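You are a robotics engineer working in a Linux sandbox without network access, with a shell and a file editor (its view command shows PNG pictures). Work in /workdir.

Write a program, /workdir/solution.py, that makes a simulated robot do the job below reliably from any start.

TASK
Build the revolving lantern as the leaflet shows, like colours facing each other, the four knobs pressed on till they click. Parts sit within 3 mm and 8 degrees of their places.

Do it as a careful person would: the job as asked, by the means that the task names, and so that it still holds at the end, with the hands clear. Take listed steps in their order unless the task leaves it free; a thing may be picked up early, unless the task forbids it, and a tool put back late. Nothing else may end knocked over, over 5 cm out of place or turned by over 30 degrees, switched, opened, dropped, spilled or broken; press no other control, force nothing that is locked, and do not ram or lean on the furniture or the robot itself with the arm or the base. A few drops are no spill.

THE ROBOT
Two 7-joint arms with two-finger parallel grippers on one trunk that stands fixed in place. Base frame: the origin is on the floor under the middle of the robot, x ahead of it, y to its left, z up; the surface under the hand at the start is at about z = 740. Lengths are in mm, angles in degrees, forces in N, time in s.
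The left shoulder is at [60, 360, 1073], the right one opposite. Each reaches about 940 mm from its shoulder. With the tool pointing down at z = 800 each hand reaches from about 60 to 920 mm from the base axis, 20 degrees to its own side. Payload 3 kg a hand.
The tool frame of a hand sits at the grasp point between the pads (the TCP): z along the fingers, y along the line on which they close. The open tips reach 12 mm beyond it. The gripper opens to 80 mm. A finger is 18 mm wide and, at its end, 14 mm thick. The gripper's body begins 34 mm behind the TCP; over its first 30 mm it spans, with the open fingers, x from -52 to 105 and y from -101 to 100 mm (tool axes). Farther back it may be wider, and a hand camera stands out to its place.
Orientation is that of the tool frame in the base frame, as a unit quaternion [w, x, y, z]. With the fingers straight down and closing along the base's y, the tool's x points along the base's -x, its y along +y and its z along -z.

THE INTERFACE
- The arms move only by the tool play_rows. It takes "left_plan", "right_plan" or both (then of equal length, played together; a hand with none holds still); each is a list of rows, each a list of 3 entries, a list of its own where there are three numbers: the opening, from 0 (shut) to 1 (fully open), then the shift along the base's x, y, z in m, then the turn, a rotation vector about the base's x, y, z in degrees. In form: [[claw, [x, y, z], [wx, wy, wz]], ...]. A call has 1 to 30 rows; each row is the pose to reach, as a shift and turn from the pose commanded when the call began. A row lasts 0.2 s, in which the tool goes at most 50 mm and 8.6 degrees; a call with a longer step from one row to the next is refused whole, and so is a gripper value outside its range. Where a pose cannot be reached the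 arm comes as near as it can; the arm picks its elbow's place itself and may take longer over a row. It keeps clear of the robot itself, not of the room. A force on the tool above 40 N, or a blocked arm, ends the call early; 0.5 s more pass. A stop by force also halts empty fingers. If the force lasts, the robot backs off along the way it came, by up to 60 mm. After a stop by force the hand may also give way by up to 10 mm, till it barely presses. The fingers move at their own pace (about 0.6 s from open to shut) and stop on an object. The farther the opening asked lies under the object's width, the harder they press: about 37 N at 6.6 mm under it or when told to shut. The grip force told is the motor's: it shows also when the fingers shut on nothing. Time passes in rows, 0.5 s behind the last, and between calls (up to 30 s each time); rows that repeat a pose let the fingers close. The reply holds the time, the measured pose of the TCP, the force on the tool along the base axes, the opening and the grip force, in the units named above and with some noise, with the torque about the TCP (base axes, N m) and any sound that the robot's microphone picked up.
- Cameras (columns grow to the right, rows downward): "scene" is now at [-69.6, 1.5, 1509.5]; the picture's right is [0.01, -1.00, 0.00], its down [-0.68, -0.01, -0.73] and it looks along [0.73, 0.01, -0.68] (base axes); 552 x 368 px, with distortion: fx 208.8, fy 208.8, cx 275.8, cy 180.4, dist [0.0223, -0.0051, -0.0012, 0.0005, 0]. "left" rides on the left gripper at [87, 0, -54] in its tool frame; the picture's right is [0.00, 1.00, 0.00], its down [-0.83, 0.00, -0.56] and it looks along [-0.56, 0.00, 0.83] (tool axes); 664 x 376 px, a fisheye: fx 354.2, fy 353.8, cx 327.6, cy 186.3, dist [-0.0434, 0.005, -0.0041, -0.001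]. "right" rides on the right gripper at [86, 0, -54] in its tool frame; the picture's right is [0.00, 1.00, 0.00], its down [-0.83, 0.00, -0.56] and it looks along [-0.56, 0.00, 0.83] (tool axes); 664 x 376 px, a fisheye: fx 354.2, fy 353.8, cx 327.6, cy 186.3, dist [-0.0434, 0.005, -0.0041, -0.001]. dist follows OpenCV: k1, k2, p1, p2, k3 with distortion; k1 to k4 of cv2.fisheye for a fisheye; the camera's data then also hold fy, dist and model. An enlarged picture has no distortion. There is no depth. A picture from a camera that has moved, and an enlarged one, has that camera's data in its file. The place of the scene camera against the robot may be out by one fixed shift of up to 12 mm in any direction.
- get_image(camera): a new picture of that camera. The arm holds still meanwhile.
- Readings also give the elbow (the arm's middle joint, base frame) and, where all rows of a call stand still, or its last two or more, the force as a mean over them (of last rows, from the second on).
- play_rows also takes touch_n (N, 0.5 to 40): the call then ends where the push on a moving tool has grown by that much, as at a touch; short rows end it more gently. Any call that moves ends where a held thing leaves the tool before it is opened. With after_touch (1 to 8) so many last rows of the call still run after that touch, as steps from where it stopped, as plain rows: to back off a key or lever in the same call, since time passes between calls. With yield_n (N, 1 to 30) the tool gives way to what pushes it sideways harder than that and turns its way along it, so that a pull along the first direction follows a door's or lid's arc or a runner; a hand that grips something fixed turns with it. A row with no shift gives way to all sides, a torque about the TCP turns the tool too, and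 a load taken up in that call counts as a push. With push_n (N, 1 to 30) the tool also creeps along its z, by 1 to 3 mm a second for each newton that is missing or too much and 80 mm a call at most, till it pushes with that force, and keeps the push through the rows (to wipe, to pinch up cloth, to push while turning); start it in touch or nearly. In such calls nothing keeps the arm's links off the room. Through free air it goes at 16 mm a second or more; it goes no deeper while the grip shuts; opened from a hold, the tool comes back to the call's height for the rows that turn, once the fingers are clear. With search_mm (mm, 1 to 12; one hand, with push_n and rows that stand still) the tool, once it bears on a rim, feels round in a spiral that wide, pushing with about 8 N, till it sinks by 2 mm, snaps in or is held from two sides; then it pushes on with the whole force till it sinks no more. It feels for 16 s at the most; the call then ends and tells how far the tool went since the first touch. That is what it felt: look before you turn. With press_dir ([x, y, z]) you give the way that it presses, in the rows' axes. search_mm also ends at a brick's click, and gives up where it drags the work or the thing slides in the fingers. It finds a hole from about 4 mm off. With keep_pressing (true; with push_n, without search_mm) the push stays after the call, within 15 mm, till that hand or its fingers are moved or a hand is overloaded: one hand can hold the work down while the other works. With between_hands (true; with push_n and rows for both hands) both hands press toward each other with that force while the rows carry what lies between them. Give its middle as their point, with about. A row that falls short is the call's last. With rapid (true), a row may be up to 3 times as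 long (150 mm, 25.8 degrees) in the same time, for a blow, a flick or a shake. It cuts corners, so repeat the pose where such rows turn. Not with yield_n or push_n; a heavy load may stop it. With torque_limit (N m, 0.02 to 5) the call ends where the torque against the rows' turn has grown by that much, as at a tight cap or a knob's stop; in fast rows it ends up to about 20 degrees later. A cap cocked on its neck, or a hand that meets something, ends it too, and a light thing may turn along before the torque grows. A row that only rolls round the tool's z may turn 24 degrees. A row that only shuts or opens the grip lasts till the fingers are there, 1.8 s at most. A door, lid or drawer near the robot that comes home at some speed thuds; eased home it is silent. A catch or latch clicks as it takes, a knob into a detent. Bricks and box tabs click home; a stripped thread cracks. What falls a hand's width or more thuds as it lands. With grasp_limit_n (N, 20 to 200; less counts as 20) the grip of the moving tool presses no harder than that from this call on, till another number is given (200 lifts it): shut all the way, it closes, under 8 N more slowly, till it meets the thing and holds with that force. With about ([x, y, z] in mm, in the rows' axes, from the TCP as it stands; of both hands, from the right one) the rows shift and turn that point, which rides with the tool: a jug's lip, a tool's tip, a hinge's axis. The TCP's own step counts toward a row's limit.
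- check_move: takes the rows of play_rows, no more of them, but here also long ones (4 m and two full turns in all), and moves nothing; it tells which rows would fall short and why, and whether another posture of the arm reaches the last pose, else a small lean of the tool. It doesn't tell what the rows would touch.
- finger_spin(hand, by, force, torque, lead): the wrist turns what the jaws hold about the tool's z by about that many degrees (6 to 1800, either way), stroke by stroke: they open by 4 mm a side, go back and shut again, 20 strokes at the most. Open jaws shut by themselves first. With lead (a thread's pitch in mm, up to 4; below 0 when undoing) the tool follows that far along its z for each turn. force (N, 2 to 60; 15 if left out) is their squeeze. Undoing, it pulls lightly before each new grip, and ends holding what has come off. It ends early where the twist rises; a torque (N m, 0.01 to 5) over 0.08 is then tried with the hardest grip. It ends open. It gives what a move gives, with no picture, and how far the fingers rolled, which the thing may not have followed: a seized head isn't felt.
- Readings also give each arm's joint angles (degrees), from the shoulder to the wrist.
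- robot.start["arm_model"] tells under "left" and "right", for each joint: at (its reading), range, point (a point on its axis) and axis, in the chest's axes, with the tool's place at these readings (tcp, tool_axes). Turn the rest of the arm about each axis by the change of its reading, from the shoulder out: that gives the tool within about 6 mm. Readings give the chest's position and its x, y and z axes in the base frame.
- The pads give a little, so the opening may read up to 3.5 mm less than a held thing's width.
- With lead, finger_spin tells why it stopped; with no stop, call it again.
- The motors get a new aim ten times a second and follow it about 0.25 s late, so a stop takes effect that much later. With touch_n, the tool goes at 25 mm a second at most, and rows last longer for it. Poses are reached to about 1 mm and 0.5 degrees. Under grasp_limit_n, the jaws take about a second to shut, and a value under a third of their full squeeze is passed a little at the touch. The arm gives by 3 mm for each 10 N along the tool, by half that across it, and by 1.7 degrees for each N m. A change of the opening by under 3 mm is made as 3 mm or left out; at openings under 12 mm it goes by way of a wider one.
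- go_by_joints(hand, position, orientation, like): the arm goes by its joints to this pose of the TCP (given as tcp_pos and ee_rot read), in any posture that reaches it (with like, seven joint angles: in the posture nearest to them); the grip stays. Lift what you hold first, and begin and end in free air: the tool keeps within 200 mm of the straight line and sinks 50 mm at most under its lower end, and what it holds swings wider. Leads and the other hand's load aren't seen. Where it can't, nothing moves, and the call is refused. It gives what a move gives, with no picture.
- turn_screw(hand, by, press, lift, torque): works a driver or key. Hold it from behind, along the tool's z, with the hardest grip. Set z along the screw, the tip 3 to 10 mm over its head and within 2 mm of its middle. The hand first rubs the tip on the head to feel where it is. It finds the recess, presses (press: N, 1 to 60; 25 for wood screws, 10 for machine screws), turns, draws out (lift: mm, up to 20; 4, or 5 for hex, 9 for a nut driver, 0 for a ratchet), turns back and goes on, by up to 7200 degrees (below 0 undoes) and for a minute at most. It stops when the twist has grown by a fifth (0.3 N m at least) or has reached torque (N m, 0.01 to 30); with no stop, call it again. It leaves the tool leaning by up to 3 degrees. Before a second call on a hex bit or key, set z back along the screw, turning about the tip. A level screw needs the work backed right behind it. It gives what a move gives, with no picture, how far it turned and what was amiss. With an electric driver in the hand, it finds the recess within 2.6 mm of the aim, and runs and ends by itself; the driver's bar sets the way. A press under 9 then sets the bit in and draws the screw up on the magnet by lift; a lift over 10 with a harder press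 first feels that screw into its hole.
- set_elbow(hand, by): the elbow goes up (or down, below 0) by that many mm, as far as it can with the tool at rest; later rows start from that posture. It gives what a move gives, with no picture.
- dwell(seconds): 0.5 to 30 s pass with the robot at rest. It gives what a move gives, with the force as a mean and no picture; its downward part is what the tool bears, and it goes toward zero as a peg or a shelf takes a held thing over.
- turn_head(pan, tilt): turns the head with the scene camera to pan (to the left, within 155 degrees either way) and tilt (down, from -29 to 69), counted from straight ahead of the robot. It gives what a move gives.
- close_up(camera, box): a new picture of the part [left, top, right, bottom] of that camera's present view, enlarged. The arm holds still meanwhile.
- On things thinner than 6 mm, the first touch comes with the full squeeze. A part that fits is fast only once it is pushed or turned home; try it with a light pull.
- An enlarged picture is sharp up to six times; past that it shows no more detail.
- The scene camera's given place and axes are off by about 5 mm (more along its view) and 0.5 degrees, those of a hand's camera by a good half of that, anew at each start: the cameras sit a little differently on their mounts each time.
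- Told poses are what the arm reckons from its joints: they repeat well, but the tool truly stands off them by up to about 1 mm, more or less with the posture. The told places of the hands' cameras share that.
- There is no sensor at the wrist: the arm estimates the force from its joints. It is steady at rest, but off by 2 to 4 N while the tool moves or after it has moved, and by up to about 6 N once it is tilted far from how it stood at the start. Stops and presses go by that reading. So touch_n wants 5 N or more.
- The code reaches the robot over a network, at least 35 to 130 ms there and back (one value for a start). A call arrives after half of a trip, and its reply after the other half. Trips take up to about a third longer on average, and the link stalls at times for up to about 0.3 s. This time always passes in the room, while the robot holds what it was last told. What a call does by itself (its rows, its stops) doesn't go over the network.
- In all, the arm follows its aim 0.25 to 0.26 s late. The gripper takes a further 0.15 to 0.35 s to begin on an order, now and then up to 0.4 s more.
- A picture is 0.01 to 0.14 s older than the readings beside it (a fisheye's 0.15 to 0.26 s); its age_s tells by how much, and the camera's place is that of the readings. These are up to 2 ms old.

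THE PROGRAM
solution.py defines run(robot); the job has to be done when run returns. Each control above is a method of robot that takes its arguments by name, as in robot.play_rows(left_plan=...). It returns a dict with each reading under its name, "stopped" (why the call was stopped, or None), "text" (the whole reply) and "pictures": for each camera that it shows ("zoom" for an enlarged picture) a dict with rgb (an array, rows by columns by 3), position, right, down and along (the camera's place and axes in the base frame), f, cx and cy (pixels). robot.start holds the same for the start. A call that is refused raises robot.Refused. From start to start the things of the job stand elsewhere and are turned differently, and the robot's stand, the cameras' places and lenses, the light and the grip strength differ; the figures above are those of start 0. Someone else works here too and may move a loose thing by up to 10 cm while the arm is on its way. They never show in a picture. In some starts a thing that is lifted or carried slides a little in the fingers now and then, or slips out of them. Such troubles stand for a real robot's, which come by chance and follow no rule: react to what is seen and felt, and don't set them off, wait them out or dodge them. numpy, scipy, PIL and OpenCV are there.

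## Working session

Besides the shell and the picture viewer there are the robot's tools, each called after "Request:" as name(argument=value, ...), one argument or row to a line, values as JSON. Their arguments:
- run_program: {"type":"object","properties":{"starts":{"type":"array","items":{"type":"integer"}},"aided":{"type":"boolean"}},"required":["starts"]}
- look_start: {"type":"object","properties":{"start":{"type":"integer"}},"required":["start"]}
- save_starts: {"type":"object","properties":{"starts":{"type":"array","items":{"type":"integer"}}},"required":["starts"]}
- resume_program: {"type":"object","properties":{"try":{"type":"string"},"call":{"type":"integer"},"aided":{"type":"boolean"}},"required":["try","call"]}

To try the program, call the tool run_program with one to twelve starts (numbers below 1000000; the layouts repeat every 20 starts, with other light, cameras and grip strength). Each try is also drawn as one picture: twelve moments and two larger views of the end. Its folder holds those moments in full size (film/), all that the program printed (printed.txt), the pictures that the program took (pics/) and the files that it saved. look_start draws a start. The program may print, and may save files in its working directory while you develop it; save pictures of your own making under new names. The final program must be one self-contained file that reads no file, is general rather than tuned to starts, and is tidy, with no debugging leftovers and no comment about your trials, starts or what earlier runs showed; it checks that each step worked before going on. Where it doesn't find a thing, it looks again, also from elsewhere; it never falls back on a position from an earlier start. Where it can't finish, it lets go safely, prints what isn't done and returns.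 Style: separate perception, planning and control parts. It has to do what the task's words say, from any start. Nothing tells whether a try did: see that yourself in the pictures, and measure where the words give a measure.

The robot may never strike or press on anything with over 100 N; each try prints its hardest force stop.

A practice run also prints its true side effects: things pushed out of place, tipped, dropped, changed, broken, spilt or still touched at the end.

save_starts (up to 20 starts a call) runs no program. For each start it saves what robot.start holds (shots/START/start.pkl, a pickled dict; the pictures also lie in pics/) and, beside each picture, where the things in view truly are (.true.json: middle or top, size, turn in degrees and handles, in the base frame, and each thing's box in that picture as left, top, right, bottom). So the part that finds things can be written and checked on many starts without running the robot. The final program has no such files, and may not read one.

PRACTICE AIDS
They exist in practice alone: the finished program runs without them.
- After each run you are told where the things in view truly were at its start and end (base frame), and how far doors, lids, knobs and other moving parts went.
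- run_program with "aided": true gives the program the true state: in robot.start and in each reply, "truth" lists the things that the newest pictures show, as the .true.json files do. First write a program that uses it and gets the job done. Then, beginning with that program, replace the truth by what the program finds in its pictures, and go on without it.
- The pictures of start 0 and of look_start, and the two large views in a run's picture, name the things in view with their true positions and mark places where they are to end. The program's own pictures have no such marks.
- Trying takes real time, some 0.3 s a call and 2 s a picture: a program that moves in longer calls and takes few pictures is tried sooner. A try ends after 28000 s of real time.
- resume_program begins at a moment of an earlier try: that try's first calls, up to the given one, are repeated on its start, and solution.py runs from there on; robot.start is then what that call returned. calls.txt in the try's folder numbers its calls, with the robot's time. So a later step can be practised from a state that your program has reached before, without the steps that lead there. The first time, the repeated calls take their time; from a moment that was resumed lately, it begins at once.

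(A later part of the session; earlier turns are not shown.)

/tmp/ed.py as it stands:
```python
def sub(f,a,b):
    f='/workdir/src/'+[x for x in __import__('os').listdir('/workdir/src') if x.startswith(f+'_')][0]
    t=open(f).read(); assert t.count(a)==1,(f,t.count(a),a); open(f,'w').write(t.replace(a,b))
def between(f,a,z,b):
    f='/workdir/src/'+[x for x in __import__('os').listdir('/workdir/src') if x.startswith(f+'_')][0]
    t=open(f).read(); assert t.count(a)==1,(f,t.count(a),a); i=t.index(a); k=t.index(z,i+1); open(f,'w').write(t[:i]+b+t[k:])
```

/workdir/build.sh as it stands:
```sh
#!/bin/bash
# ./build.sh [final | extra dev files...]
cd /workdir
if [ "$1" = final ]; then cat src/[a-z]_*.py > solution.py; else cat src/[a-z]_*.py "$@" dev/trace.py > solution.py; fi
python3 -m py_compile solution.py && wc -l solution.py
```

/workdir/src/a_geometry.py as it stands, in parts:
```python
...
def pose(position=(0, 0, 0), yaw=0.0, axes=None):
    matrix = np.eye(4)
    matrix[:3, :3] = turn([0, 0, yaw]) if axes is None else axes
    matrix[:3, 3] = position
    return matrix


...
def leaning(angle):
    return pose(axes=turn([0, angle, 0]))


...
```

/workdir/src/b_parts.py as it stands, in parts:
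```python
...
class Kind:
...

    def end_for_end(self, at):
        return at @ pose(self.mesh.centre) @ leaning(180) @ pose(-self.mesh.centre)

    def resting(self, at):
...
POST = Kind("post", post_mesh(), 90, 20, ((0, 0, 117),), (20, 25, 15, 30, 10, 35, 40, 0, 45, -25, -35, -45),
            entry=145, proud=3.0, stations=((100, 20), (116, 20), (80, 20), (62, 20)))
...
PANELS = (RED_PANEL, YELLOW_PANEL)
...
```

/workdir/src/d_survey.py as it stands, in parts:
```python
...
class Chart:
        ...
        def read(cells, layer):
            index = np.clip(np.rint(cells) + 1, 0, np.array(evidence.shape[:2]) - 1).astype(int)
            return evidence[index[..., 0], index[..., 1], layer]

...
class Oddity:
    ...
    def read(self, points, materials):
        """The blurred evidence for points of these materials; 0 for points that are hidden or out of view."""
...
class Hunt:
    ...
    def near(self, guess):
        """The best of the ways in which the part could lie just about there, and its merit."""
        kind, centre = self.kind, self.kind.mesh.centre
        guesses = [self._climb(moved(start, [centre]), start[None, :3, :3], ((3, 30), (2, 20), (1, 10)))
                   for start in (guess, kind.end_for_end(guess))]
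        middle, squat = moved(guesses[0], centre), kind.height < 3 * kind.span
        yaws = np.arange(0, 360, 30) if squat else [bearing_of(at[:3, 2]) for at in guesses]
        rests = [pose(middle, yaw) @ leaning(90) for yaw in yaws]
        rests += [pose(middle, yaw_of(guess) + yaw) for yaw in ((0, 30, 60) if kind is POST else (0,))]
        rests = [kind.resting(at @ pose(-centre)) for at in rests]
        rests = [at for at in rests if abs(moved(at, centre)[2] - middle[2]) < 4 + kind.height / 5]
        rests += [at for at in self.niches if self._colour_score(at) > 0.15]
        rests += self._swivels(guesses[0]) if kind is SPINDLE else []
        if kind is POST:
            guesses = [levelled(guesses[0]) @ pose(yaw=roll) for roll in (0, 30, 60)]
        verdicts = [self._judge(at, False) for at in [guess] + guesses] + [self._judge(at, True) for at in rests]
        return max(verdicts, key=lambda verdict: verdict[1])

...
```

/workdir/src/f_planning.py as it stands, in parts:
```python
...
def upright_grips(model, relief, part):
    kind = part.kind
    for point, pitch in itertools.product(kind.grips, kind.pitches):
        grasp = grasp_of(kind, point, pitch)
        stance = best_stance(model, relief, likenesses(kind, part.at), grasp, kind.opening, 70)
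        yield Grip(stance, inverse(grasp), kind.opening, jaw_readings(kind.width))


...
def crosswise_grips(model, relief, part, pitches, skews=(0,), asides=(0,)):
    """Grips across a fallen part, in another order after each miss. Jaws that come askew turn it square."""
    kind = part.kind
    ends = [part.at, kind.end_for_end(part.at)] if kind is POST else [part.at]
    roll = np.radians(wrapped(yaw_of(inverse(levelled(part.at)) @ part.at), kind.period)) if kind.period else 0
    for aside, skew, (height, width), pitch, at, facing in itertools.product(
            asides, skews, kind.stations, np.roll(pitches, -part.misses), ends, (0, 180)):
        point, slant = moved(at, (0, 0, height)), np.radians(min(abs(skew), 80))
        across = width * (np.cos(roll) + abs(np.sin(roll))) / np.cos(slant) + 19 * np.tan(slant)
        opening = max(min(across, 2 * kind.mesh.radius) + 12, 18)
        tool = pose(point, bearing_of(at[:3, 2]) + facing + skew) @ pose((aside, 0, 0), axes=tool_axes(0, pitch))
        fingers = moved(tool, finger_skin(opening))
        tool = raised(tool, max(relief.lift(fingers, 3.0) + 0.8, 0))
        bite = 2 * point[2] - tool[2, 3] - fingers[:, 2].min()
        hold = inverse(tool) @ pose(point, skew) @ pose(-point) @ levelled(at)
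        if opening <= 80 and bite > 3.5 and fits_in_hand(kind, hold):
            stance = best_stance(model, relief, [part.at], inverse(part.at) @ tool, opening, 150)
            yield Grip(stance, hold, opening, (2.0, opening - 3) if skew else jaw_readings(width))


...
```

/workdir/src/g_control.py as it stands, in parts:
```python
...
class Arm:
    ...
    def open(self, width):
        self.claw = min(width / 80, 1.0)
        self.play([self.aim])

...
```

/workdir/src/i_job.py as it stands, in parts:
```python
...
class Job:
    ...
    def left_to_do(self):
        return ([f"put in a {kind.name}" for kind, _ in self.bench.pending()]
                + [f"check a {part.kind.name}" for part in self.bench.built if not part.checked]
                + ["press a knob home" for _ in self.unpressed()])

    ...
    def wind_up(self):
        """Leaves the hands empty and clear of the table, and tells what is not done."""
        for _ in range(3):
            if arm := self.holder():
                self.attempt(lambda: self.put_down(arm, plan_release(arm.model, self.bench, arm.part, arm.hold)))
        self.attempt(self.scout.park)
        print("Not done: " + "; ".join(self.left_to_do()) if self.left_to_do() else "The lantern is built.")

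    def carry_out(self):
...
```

```bash
cd /workdir && python3 - <<'E'
exec(open('/tmp/ed.py').read())
sub('b','''    def end_for_end(self, at):
        return at @ pose(self.mesh.centre) @ leaning(180) @ pose(-self.mesh.centre)
''','''    def turned_over(self, at, angle=180):
        return at @ pose(self.mesh.centre) @ leaning(angle) @ pose(-self.mesh.centre)

    def alike(self, at):
        """The poses, turned over about the part's y, in which it is just the same."""
        step = 90 if self in PANELS else 180 if self is POST else 360
        return [self.turned_over(at, angle) for angle in range(0, 360, step)]
''')
sub('b','''        kind = part.kind
        if kind in (POST, *PANELS) and at[2, 2] < 0:
            at = kind.end_for_end(at)
''','''        kind = part.kind
        at = min(kind.alike(at), key=tilt_of)
''')
sub('d','kind.end_for_end(guess)','kind.turned_over(guess)')
sub('f','''    ends = [part.at, kind.end_for_end(part.at)] if kind is POST else [part.at]
''','''    ends = kind.alike(part.at)
''')
sub('i','''        print("Not done: " + "; ".join(self.left_to_do()) if self.left_to_do() else "The lantern is built.")
''','''        if self.left_to_do():
            print("Not done:", "; ".join(self.left_to_do()))
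        else:
            print(f"The lantern is built; {sum(arm.clicks for arm in self.arms.values())} clicks were heard.")
''')
E
./build.sh final && cat src/f_planning.py
```

```text
2742 solution.py


# =============================================================================
# Planning: reach, clearance, grasps and paths
# =============================================================================

class ArmModel:
    """Kinematics of one arm, for many poses at once."""

    STRETCH_LIMIT = 42.0
    # Balls that fill the forearm: how far inward of the wrist and back from it each lies, and its radius.
    FOREARM_BALLS = ((0, 0, 64), (40, 0, 60), (78, 0, 58), (78, 60, 50), (72, 120, 48), (50, 175, 56), (10, 230, 68))

    def __init__(self, start, side):
        self.side, model = side, start["arm_model"][side]
        chest = pose(start["chest position"], axes=np.array(start["chest axes"], float).T)
        self.zero = np.array(model["at"], float)
        self.limits = np.array(model["range"], float)
        self.limits[3, 0] = self.STRETCH_LIMIT
        self.points = moved(chest, model["point"])
        self.axes = unit(np.array(model["axis"], float) @ chest[:3, :3].T)
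        self.tool = chest @ pose(model["tcp"], axes=np.array(model["tool_axes"], float).T)
        self.shoulder = self.points[0]
        self.sense = np.sign(self.axes[0, 2])

    def forward(self, joints):
        """Tool positions and axes, and each joint's point and axis."""
        axes, shift = np.tile(np.eye(3), (len(joints), 1, 1)), np.zeros((len(joints), 3))
        points, directions = [], []
        for k in range(7):
            points.append(axes @ self.points[k] + shift)
            directions.append(axes @ self.axes[k])
            axes = axes @ turn(np.outer(joints[:, k] - self.zero[k], self.axes[k]))
            shift = points[-1] - axes @ self.points[k]
        return axes @ self.tool[:3, 3] + shift, axes @ self.tool[:3, :3], np.stack(points, 1), np.stack(directions, 1)

    def bearing(self, tool):
        return bearing_of(tool[:3, 3] - self.shoulder)

    def heading(self, tool):
        """The tool's yaw, counted the way round that the last joint can go."""
        middle = self.bearing(tool) - self.sense * self.limits[6].mean()
        return middle + wrapped(np.degrees(np.arctan2(-tool[0, 1], tool[1, 1])) - middle)

    def solve(self, tools):
        """Elbow-up postures for the tool poses, and the degrees left to the nearest joint limit."""
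        tools = np.array(tools)
        bearings = np.array([self.bearing(tool) for tool in tools])
        rolls = bearings - np.array([self.heading(tool) for tool in tools])
        joints = np.tile([0.0, 25, 0, 105, 0, 50, 0], (len(tools), 1))
        joints[:, 0], joints[:, 6] = self.sense * bearings, self.sense * rolls
        low, high = self.limits.T
        for _ in range(30):
            position, axes, points, directions = self.forward(joints)
            twist = Rotation.from_matrix(tools[:, :3, :3] @ axes.transpose(0, 2, 1)).as_rotvec()
            error = np.concatenate([(tools[:, :3, 3] - position) / 300, twist], 1)
            rates = np.concatenate([np.cross(directions, position[:, None] - points) / 300, directions], 2)
            wish = np.maximum(low + 30 - joints, 0) - np.maximum(joints - high + 30, 0)
            wish[:, 2] -= joints[:, 2] * 0.5
            wish = np.radians(wish) * 0.4
            rest = error - np.einsum("bjk,bj->bk", rates, wish)
            gram = rates.transpose(0, 2, 1) @ rates + 2e-4 * np.eye(6)
            step = np.degrees(wish + (rates @ np.linalg.solve(gram, rest[..., None]))[..., 0])
            joints = joints + step * np.minimum(1, 20 / np.abs(step).max(1, keepdims=True).clip(1e-9))
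            joints[:, 3] = np.maximum(joints[:, 3], self.STRETCH_LIMIT - 10)
        spare = np.minimum(joints - low, high - joints).min(1)
        return joints, np.where(np.linalg.norm(error, axis=1) < 0.01, spare, -99.0)

    def detour(self, start, end):
        """How far the tool strays while the joints go straight between two postures that share its pose."""
        first, middle, last = self.forward(np.linspace(start, end, 3))[0]
        return np.linalg.norm(middle - (first + last) / 2)

    def forearm(self, joints):
        """Points along the underside of the wrist and forearm."""
        _, _, points, directions = self.forward(joints)
        wrist = points[:, 5]
        inward, back = -np.sign(self.shoulder[1]) * directions[:, 5], unit(points[:, 3] - wrist)
        radii, angles = np.sqrt(np.linspace(0, 1, 160)), np.arange(160) * np.pi * (3 - np.sqrt(5))
        bowl = np.c_[radii * np.cos(angles), radii * np.sin(angles), -np.sqrt(1 - radii ** 2)]
        return np.concatenate([(wrist + aside * inward + behind * back)[:, None] + radius * bowl
                               for aside, behind, radius in self.FOREARM_BALLS], axis=1)


def box_skin(low, high, step=6.0):
    ticks = [np.linspace(a, b, int((b - a) / step) + 2) for a, b in zip(low, high)]
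    grid = np.stack(np.meshgrid(*ticks), -1).reshape(-1, 3)
    return grid[np.any(np.isclose(grid, low) | np.isclose(grid, high), axis=1)]


def tube_skin(radius, low, high, step=8.0):
    angles = np.linspace(0, 2 * np.pi, int(2 * np.pi * radius / step), endpoint=False)
    return np.array([(radius * np.cos(a), radius * np.sin(a), z) for a in angles for z in np.arange(low, high, step)])


HAND_SKIN = np.concatenate([
    box_skin((-19, -102, -70), (19, 102, -34)), box_skin((-23, -102, -126), (23, 104, -70), 8),
    box_skin((-52, -17, -80), (-19, 17, -42)), box_skin((76, -13, -78), (108, 13, -44)),
    box_skin((19, -6, -96), (80, 6, -70)), box_skin((-27, -92, -152), (27, -40, -110), 8),
    tube_skin(33, -108, -86), tube_skin(46, -240, -104)])


FINGER_TIP, POISE = 12.0, 5.0


def finger_skin(width):
    finger = box_skin((-9.5, 0, -34), (9.5, 14.5, FINGER_TIP), 4)
    finger[:, 1] += width / 2 + np.interp(-finger[:, 2], (6, 23), (0, 11.5))
    return np.concatenate([finger, finger * (1, -1, 1)])


def mesh_skin(mesh, step=8.0):
    return np.concatenate([box_skin(rings.min((0, 1)), rings.max((0, 1)) + 1e-3, step) for rings, _ in mesh.pieces])


class Relief:
    """The heights of everything on the table, widened by several margins.

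    Above the level `cruise` a hand is safe even from things that somebody has moved.
    """

    CELL, ORIGIN, SHAPE = 1.5, np.array([300.0, -650.0]), (600, 900)
    MARGINS = (1.5, 3.0, 4.5, 6.0, 9.0, 12.0, 18.0)

    def __init__(self, bodies):
        heights = np.zeros(self.SHAPE, np.float32)
        pieces = [moved(at, rings).reshape(-1, 3) for mesh, at in bodies for rings, _ in mesh.pieces]
        for piece in sorted(pieces, key=lambda corners: corners[:, 2].max()):
            cells = np.rint((piece[:, 1::-1] - self.ORIGIN[::-1]) / self.CELL).astype(np.int32)
            cv2.fillConvexPoly(heights, cv2.convexHull(cells), float(piece[:, 2].max()))
        self.cruise = 9 + max(moved(at, mesh.corners)[:, 2].max() for mesh, at in bodies if mesh is not LEAFLET.mesh)
        self.layers = {}
        for margin in self.MARGINS:
            size = 2 * int(margin / self.CELL) + 1
            wider = cv2.dilate(heights, cv2.getStructuringElement(cv2.MORPH_ELLIPSE, (size, size)))
            self.layers[margin] = np.maximum(wider + margin / 2, TABLE_Z + 1.0)

    def lift(self, points, margin):
        """How far each set of points has to rise to keep this margin."""
        cells = np.rint((points[..., :2] - self.ORIGIN) / self.CELL).astype(int).clip(0, np.array(self.SHAPE) - 1)
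        return (self.layers[margin][cells[..., 0], cells[..., 1]] - points[..., 2]).max(-1)

    def climb(self, points):
        """How far each set of points has to rise to the cruising level."""
        return self.cruise - points[..., 2].min(-1)

    def clearance(self, points):
        return max([0.0] + list(itertools.takewhile(lambda margin: self.lift(points, margin) <= 0, self.MARGINS)))


def likenesses(kind, at):
    """The poses in which a part looks the same as at `at`."""
    return [at @ pose(yaw=angle) for angle in np.arange(0, 360, kind.period or 15)]


def grasp_of(kind, point, pitch):
    return pose(point, axes=tool_axes(kind.grip_yaw, pitch))


@dataclass
class Stance:
    """A tool pose, the part's pose that goes with it, and how comfortable it is (1 at best, below 0 unusable)."""
    tool: np.ndarray
    part: np.ndarray
    ease: float


def best_stance(model, relief, parts, grasp, opening, rise):
    """Among equivalent poses of a part, the one where the hand has most room and reach, also `rise` mm higher."""
    skin = np.concatenate([HAND_SKIN, finger_skin(opening)])
    tools = [part @ grasp for part in parts]
    usable = [k for k, tool in enumerate(tools) if abs(tool[2, 1]) < 0.15 and tool[2, 2] < -0.45
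              and (HAND_SKIN @ tool[2, :3]).min() + tool[2, 3] > TABLE_Z + 5]
    best = Stance(tools[0], parts[0], -9.0)
    if not usable:
        return best
    joints, spare = model.solve([raised(tools[k], height) for height in (0, rise) for k in usable])
    for k, joint_spare, forearm in zip(usable, spare.reshape(2, -1).min(0), model.forearm(joints)):
        if joint_spare < 0:
            continue
        room = relief.clearance(np.concatenate([moved(tools[k], skin), forearm]))
        # Turned a little outward, the hand lets the other hand's camera see between its fingers.
        twist = abs(wrapped(model.heading(tools[k]) + 0.35 * model.bearing(tools[k])))
        ease = min((room - 2) / 7, joint_spare / 18, 1.0) - twist / 2000
        if ease > best.ease:
            best = Stance(tools[k], parts[k], ease)
    return best


@dataclass
class Grip:
    """How the jaws take a part. `hold` is the part's pose in the tool frame once they are shut."""
    stance: Stance
    hold: np.ndarray
    opening: float
    widths: tuple             # the least and the most that the shut jaws may read


def upright_grips(model, relief, part):
    kind = part.kind
    for point, pitch in itertools.product(kind.grips, kind.pitches):
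        grasp = grasp_of(kind, point, pitch)
        stance = best_stance(model, relief, likenesses(kind, part.at), grasp, kind.opening, 70)
        yield Grip(stance, inverse(grasp), kind.opening, jaw_readings(kind.width))


def jaw_readings(width):
    return max(width - 3.8, 1.0), width + 2.5


def fits_in_hand(kind, hold):
    skin = moved(inverse(hold), HAND_SKIN)
    return not any(np.all((skin > rings.min((0, 1)) - 3) & (skin < rings.max((0, 1)) + 3), axis=1).any()
                   for rings, _ in kind.mesh.pieces)


def crosswise_grips(model, relief, part, pitches, skews=(0,), asides=(0,)):
    """Grips across a fallen part, in another order after each miss. Jaws that come askew turn it square."""
    kind = part.kind
    ends = kind.alike(part.at)
    roll = np.radians(wrapped(yaw_of(inverse(levelled(part.at)) @ part.at), kind.period)) if kind.period else 0
    for aside, skew, (height, width), pitch, at, facing in itertools.product(
            asides, skews, kind.stations, np.roll(pitches, -part.misses), ends, (0, 180)):
        point, slant = moved(at, (0, 0, height)), np.radians(min(abs(skew), 80))
        across = width * (np.cos(roll) + abs(np.sin(roll))) / np.cos(slant) + 19 * np.tan(slant)
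        opening = max(min(across, 2 * kind.mesh.radius) + 12, 18)
        tool = pose(point, bearing_of(at[:3, 2]) + facing + skew) @ pose((aside, 0, 0), axes=tool_axes(0, pitch))
        fingers = moved(tool, finger_skin(opening))
        tool = raised(tool, max(relief.lift(fingers, 3.0) + 0.8, 0))
        bite = 2 * point[2] - tool[2, 3] - fingers[:, 2].min()
        hold = inverse(tool) @ pose(point, skew) @ pose(-point) @ levelled(at)
        if opening <= 80 and bite > 3.5 and fits_in_hand(kind, hold):
            stance = best_stance(model, relief, [part.at], inverse(part.at) @ tool, opening, 150)
            yield Grip(stance, hold, opening, (2.0, opening - 3) if skew else jaw_readings(width))


def righting_grips(model, relief, part):
    return crosswise_grips(model, relief, part, (-45, 28, -52, 22, -38, 35, -60, 45, -30, 15))


def rescuing_grips(model, relief, part):
    pitches, skews = (0, 20, -20, -42), (0, 25, -25, 48, -48)
    if part.kind.height > 40:
        return crosswise_grips(model, relief, part, pitches + (28, -55), skews)
    return crosswise_grips(model, relief, part, pitches, skews + (70, -70, 90), asides=(0, -4, 4, -8, 8))


def fingertip_grips(model, relief, part):
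    """Shut fingertips poised just above a fallen part, to bear on it."""
    for (height, width), pitch in itertools.product(part.kind.stations[::-1], (0, 15, 26, -20, -35, -50)):
        crown = moved(part.at, (0, 0, height)) + (width / 2 + POISE) * UP
        for yaw in bearing_of(part.at[:3, 2]) + np.arange(0, 360, 30) if width > 10 else ():
            tool = pose(crown, axes=tool_axes(yaw, pitch)) @ pose((-9 * np.sign(pitch), 0, -FINGER_TIP))
            hold = inverse(tool) @ part.at
            yield Grip(best_stance(model, relief, [part.at], inverse(hold), 0, 150), hold, 0.0, (-1.0, 2.0))


@dataclass
class Transfer:
    """How one hand takes a part and sets it down."""
    side: str
    part: Thing
    grip: Grip
    place: Stance

    @property
    def ease(self):
        return min(self.grip.stance.ease, self.place.ease)


@dataclass
class Drag:
    """How one hand shifts a part without lifting it."""
    side: str
    part: Thing
    grip: Grip
    shift: np.ndarray


def best_place(model, relief, goals, hold, opening, rise, enough=0.25):
    """`goals` are lists of equivalent poses of a held part; gives the first easy stance, else the least cramped."""
    stances = []
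    for goal in goals:
        stances.append(best_stance(model, relief, goal, inverse(hold), opening, rise))
        if stances[-1].ease > enough:
            break
    return max(stances, key=lambda stance: stance.ease)


def plan_transfer(models, bench, parts, goals, rise, grips=upright_grips):
    """The first comfortable transfer of one of the parts to one of the goals, else the least cramped, else None."""
    best, goal = None, goals[0][0]
    for part in sorted(parts, key=lambda part: (part.misses // 2, distance(part.at, goal))):
        relief = Relief(bench.bodies(without=part))
        for model in sorted(models, key=lambda model: -model.shoulder[1] * (part.at[1, 3] + 0.3 * goal[1, 3] - 20)):
            for grip in grips(model, relief, part):
                if grip.stance.ease > (best.ease if best else 0):
                    place = best_place(model, relief, goals, grip.hold, grip.opening, rise)
                    if place.ease > (best.ease if best else 0):
                        best = Transfer(model.side, part, grip, place)
                if best and best.ease > 0.5:
                    return best
            if best and best.ease > 0.25:
                return best
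    return best


def plan_step(models, bench):
    """A transfer for the leaflet's next step, or None."""
    kind, seats = bench.due()
    parts = [part for part in bench.at_rest() if part.kind is kind and not part.fallen]
    plans = (plan_transfer(models, bench, parts, [likenesses(kind, bench.base.at @ seat)], kind.entry + 12)
< truncated lines 314-422 >
...4]
    corridor = outline.mean(0) + room * np.array([(1, 0), (0, 1), (-2, 1), (-2, -1), (0, -1)])
    for gone in [[other] for other in neighbours] + [neighbours] * (len(neighbours) > 1):
        if plan_recovery(models, bench.imagine(gone=gone), part):
            for other in gone:
                if transfer := plan_stand(models, bench, other, [corridor]):
                    return transfer
    return None


def plan_draw_panel(models, bench):
    """A drag along its slot that brings a far panel within reach of the next step, or None."""
    kind, _ = bench.due()
    panels = [part for part in bench.at_rest() if part.kind is kind and kind in PANELS and part.rack]
    for panel, overhang in itertools.product(panels, PANEL_OVERHANGS):
        along = -panel.rack.at[:3, 0] * np.sign(panel.rack.at[0, 0])
        shift = (overhang - (panel.at - panel.rack.at)[:3, 3] @ along) * along
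        if plan_step(models, bench.imagine_shift(panel, shift)):
            if drag := plan_drag(models, bench, panel, [shift], upright_grips):
                return drag
    return None


def plan_relay(models, bench):
    """A transfer that stands a part on the table so that the next step can take it from there, or None."""
    kind, seats = bench.due()
    for part in [part for part in bench.at_rest() if part.kind is kind and kind.stands and not part.fallen]:
        midway = (part.at[:2, 3] + (bench.base.at @ seats[0])[:2, 3]) / 2 - (150, 0)
        for spot in itertools.islice(free_spots(bench, part, [], midway), 12):
            transfer = plan_transfer(models, bench, [part], [likenesses(kind, spot)], 30)
            if transfer and plan_step(models, bench.imagine(gone=[part], new=[Thing(kind, transfer.place.part)])):
                return transfer
    return None


def plan_release(model, bench, part, hold):
    """A pose in which the hand can leave its part: on a free spot, else where it was taken."""
    kind, relief = part.kind, Relief(bench.bodies())
    for spot in itertools.islice(free_spots(bench, part, [], part.at[:2, 3], gap=60), 12 * kind.stands):
        goals = ways_to_stand(kind, spot) + [ways_to_lie(kind, spot)]
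        stance = best_place(model, relief, goals, hold, kind.opening, 30)
        if stance.ease > 0:
            return stance.part
    return part.at


def plan_route(model, relief, start, end, skin, steps=24):
    """Tool poses from start to end that pass over everything; `skin` is what the hand carries, in its frame."""
    share = np.linspace(0, 1, steps + 1)
    headings = model.heading(start), model.heading(end)
    leans = [pose(axes=turn([0, 0, -heading]) @ at[:3, :3]) for heading, at in zip(headings, (start, end))]
    line = [pose(blend(start, end, s)[:3, 3], np.interp(s, (0, 1), headings)) @ blend(*leans, s) for s in share]
    from_ends = np.minimum(share, 1 - share) * (distance(start, end) + 2 * abs(headings[1] - headings[0]))
    margins = np.where(from_ends > 45, 18.0, 4.5)
    climbs = relief.climb(np.array([moved(at, skin) for at in line]))
    inward = unit((model.shoulder - line[steps // 2][:3, 3]) * (1, 1, 0))
    best = None
    for ramp, bow in ((1, 0), (70, 0), (70, 40), (100, 80), (200, 130), (400, 190)):
        path = [shifted(at, bow * np.sin(np.pi * s) * inward) for at, s in zip(line, share)]
        forearms = model.forearm(model.solve(path)[0])
        needs = [relief.lift(np.concatenate([moved(at, skin), forearm]), margin)
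                 for at, forearm, margin in zip(path, forearms, margins)]
        needs = np.maximum(needs, climbs * np.minimum(from_ends / ramp, 1)).clip(0)
        path = [raised(at, lift) for at, lift in zip(path, arch_over(ndimage.maximum_filter1d(needs, 3)))]
        spare = model.solve(path)[1].min()
        if best is None or spare > best[0]:
            best = spare, [start, *path, end]
        if spare > -4:
            break
    return best[1]


def plan_swings(model, relief, joints, ends, skin):
    """(pose, posture) for going by the joints to each of these poses that can be reached; the freest way first."""
    def hindrance(posture):
        way = np.linspace(joints, posture, 20)
        positions, axes, _, _ = model.forward(way)
        points = np.concatenate([skin @ axes.transpose(0, 2, 1) + positions[:, None], model.forearm(way)], 1)
        return max(relief.lift(points, 18.0).max(), 0)

    swings = [(end, posture) for end, posture, spare in zip(ends, *model.solve(ends)) if spare > 2]
    return sorted(swings, key=lambda swing: hindrance(swing[1]))


def arch_over(heights):
    """The lowest concave line that lies on or above the heights."""
    index, arch = np.arange(len(heights)), np.array(heights, float)
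    for first, last in itertools.combinations(index, 2):
        chord = np.interp(index, (first, last), (heights[first], heights[last]), left=0, right=0)
        arch = np.maximum(arch, chord)
    return arch


def viewpoint(camera_mount, target, reach, heading, pitch, off_axis=34.0):
    """The tool pose from which the hand's camera sees the target `reach` mm away, `off_axis` from the tool's z."""
    axes = tool_axes(heading, pitch)
    sight = reach * np.array([-np.sin(np.radians(off_axis)), 0, np.cos(np.radians(off_axis))])
    return pose(target - axes @ (camera_mount[:3, 3] + sight), axes=axes)


def in_sight(camera_mount, tool, target):
    """The tool pose, shifted on its level, from which the hand's camera has the target well within its picture."""
    sight = target - moved(tool, camera_mount[:3, 3])
    across, _, along = sight @ tool[:3, :3]
    angle = np.radians(np.clip(np.degrees(np.arctan2(-across, along)), 17, 44))
    ray, heading = tool[:3, :3] @ (-np.sin(angle), 0, np.cos(angle)), unit(tool[:3, 0] * (1, 1, 0))
    return shifted(tool, (sight - ray * sight[2] / min(ray[2], -0.4)) @ heading * heading)


def first_free(model, relief, tools, opening=80.0):
    """The first of these tool poses that the arm reaches with room to spare, or None."""
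    joints, spare = model.solve(tools)
    skin = np.concatenate([HAND_SKIN, finger_skin(opening)])
    for tool, joint_spare, forearm in zip(tools, spare, model.forearm(joints)):
        if joint_spare > 3 and relief.lift(np.concatenate([moved(tool, skin), forearm]), 18.0) <= 0:
            return tool
    return None


def footprint(mesh, at):
    """The outline, seen from above, of a thing."""
    return cv2.convexHull(moved(at, mesh.corners)[:, :2].astype(np.float32))[:, 0]


def gap_between(first, second):
    """How far apart two convex outlines are, at least; below 0 where they overlap."""
    sides = np.concatenate([outline - np.roll(outline, 1, axis=0) for outline in (first, second)])
    directions = unit(np.c_[sides[:, 1], -sides[:, 0]]).T
    a, b = first @ directions, second @ directions
    return float(np.maximum(a.min(0) - b.max(0), b.min(0) - a.max(0)).max())


def swept_by_base(start, end):
    corners = np.concatenate([footprint(BASE.mesh, blend(start, end, share)) for share in (0, 0.5, 1)])
    return cv2.convexHull(corners)[:, 0]


def reach_at_sites(models, bench, sites):
    """For each site of the base, the least joint degrees to spare in the remaining steps with posts and panels."""
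    worst = np.full(len(sites), 90.0)
    for kind, seat in bench.pending():
        if kind in (POST, *PANELS):
            model = models[0 if kind is POST else 1]
            grasp = grasp_of(kind, kind.grips[0], 25)
            tools = [at @ grasp for site in sites for at in likenesses(kind, raised(site @ seat, kind.entry + 10))]
            worst = np.minimum(worst, model.solve(tools)[1].reshape(len(sites), -1).max(1))
    return worst


def rehearse(models, bench):
    """The least ease with which the remaining posts and panels get from their racks to their seats."""
    worst = 1.0
    while bench.pending():
        kind, seats = bench.due()
        used, seat = [part for part in bench.loose if part.kind is kind][:1], seats[0]
        if kind in (POST, *PANELS) and any(part.kind is kind and part.rack for part in bench.at_rest()):
            transfer = plan_step(models, bench)
            if not transfer and (drag := plan_draw_panel(models, bench)):
                bench = bench.imagine_shift(drag.part, drag.shift)
                transfer = plan_step(models, bench)
            if not transfer:
                return -1.0
            used, worst = [transfer.part], min(worst, transfer.ease)
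            seat = inverse(bench.base.at) @ transfer.place.part
        bench = bench.imagine(gone=used, built=[Thing(kind, seat)])
    return worst


def middle_handles(bench):
    """(kind, pose in the base's frame) of what the base can be slid by without swinging: its boss, or the top."""
    tops = [(TOP, part.at) for part in bench.built if part.kind is TOP]
    return tops if any(part.kind is SPINDLE for part in bench.built) else [(BASE, pose())]


def leading_rod(base, way):
    return max(corner_seats(ROD_TOP - 2), key=lambda rod: moved(base, rod[:3, 3]) @ way)


def slid(bench, way, trail=120.0):
    """Where the base ends up when it is drawn along. Drawn by a rod, it swings in behind that rod like a cart."""
    base = bench.base.at
    if middle_handles(bench):
        return shifted(base, way)
    rod = moved(base, leading_rod(base, way)[:3, 3])
    swing = wrapped(bearing_of(way) - bearing_of(rod - base[:3, 3])) * (1 - np.exp(-np.linalg.norm(way) / trail))
    return pose(rod + way, swing) @ pose(-rod) @ base


def open_sites(bench):
    """(effort, site, things in the way) for the places where the base could be slid, the easiest first."""
    now = bench.base.at
    outlines = {thing: footprint(*thing.body) for thing in bench.fixtures + bench.at_rest()}
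    gaps_now = {thing: gap_between(footprint(*bench.base.body), outline) for thing, outline in outlines.items()}
    options = [(0.0, now, [])]
    for dx, dy in itertools.product(range(-260, 101, 13), range(-195, 196, 13)):
        site = slid(bench, np.array([dx, dy, 0.0]))
        if 630 < site[0, 3] < 780 and abs(site[1, 3]) < 100 and distance(site, now) > 20:
            swept, final = swept_by_base(now, site), footprint(BASE.mesh, site)
            in_way = [thing for thing, outline in outlines.items()
                      if gap_between(swept, outline) < min(10, gaps_now[thing] - 1)
                      or gap_between(final, outline) < (36 if thing.kind in (KNOB, LIGHT) else 18)]
            if all(thing.kind.stands and not thing.rack for thing in in_way):
                effort = np.hypot(dx, dy) / 80 + sum(0.5 if thing.kind is KNOB else 2.5 for thing in in_way)
                options.append((effort, site, in_way))
    return sorted(options, key=lambda option: option[0])


def plan_site(models, bench):
    """Where to build: a pose of the base within easy reach, near where it stands, and the things in its way."""
    options, tried = open_sites(bench), []
    for first in range(0, len(options), 20):
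        batch = options[first:first + 20]
        for (effort, site, in_way), spare in zip(batch, reach_at_sites(models, bench, [site for _, site, _ in batch])):
            if (spare > 9 and len(tried) < 10 and all(distance(site, other) > 20 for _, other, _ in tried)
                    and (not effort or plan_slide(models, bench.imagine(gone=in_way), site))):
                tried.append((rehearse(models, bench.imagine(site=site, gone=in_way)), site, in_way))
                if tried[-1][0] > 0.25:
                    return site, in_way
    return max(tried, key=lambda trial: trial[0], default=options[0])[1:]


def plan_room(models, bench, part):
    """A site of the base that leaves more room round a part, and the things in its way; or None."""
    def room(site):
        return min(gap_between(footprint(BASE.mesh, site), footprint(*part.body)), 90)

    options = [(effort - room(site) / 20, site, in_way) for effort, site, in_way in open_sites(bench)
               if room(site) > room(bench.base.at) + 12 and not any(thing.fallen or thing is part for thing in in_way)]
    return next(((site, in_way) for _, site, in_way in sorted(options, key=lambda option: option[0])[:30]
                 if plan_slide(models, bench.imagine(gone=in_way), site)), None)


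def plan_slide(models, bench, site):
    """The side, the grasp and its width for sliding the base: by a handle in its middle, else by a rod; or None."""
    base = bench.base.at
    ends = [(at, Relief(bench.imagine(site=at).bodies())) for at in (base, site)]
    handles = [([like @ grasp_of(kind, point, pitch) for point in kind.grips for pitch in kind.pitches
                 for like in likenesses(kind, at)], kind.width) for kind, at in middle_handles(bench)]
    if not any(part.kind is TOP for part in bench.built):
        rod = leading_rod(base, (site - base)[:3, 3])
        handles.append(([rod @ pose(axes=tool_axes(heading - yaw_of(base), pitch))
                         for pitch in (20, 35) for heading in (0, 30, -30)], 6.0))
    for grasps, width in handles:
        ways = []
        for model in models:
            spares = np.minimum(*[model.solve([at @ grasp for grasp in grasps])[1] for at, _ in ends])
            ways += [(min(spare, 15), model.side, grasp) for spare, grasp in zip(spares, grasps) if spare > 3]
        for _, side, grasp in sorted(ways, key=lambda way: -way[0]):
            model = next(model for model in models if model.side == side)
            if all(best_stance(model, relief, [at], grasp, width + 10, 60).ease > 0 for at, relief in ends):
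                return side, grasp, width
    return None


def plan_press(models, relief, knob_at):
    """The side and the tool pose with which shut fingertips rest on the tip of a knob, or None."""
    for pitch in (0, 10, 20, 30):
        touch = lengthwise(grasp_of(KNOB, (0, 0, KNOB.height), pitch), -FINGER_TIP)
        stances = {model.side: best_stance(model, relief, likenesses(KNOB, raised(knob_at, 12)), touch, 0, 30)
                   for model in models}
        side = max(stances, key=lambda side: stances[side].ease)
        if stances[side].ease > 0.2:
            return side, raised(stances[side].tool, -12)
    return None


def free_spots(bench, part, keep_out, near, gap=38.0):
    """Poses on the table, the nearest first and not close together, where a part can stand clear of everything else."""
    outlines = [footprint(*body) for body in bench.bodies(part)] + list(keep_out)
    yaw, taken = yaw_of(part.at) if part.kind is TOP else 0, []
    spots = [pose((x, y, TABLE_Z), yaw) for x in range(540, 760, 20) for y in range(-480, 560, 20)]
    for spot in sorted(spots, key=lambda spot: np.linalg.norm(spot[:2, 3] - near)):
        outline = footprint(part.kind.mesh, spot)
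        if (outline[:, 0].min() > 490 + gap and all(distance(spot, other) > 35 for other in taken)
                and all(gap_between(outline, other) > gap for other in outlines)):
            taken.append(spot)
            yield spot
```

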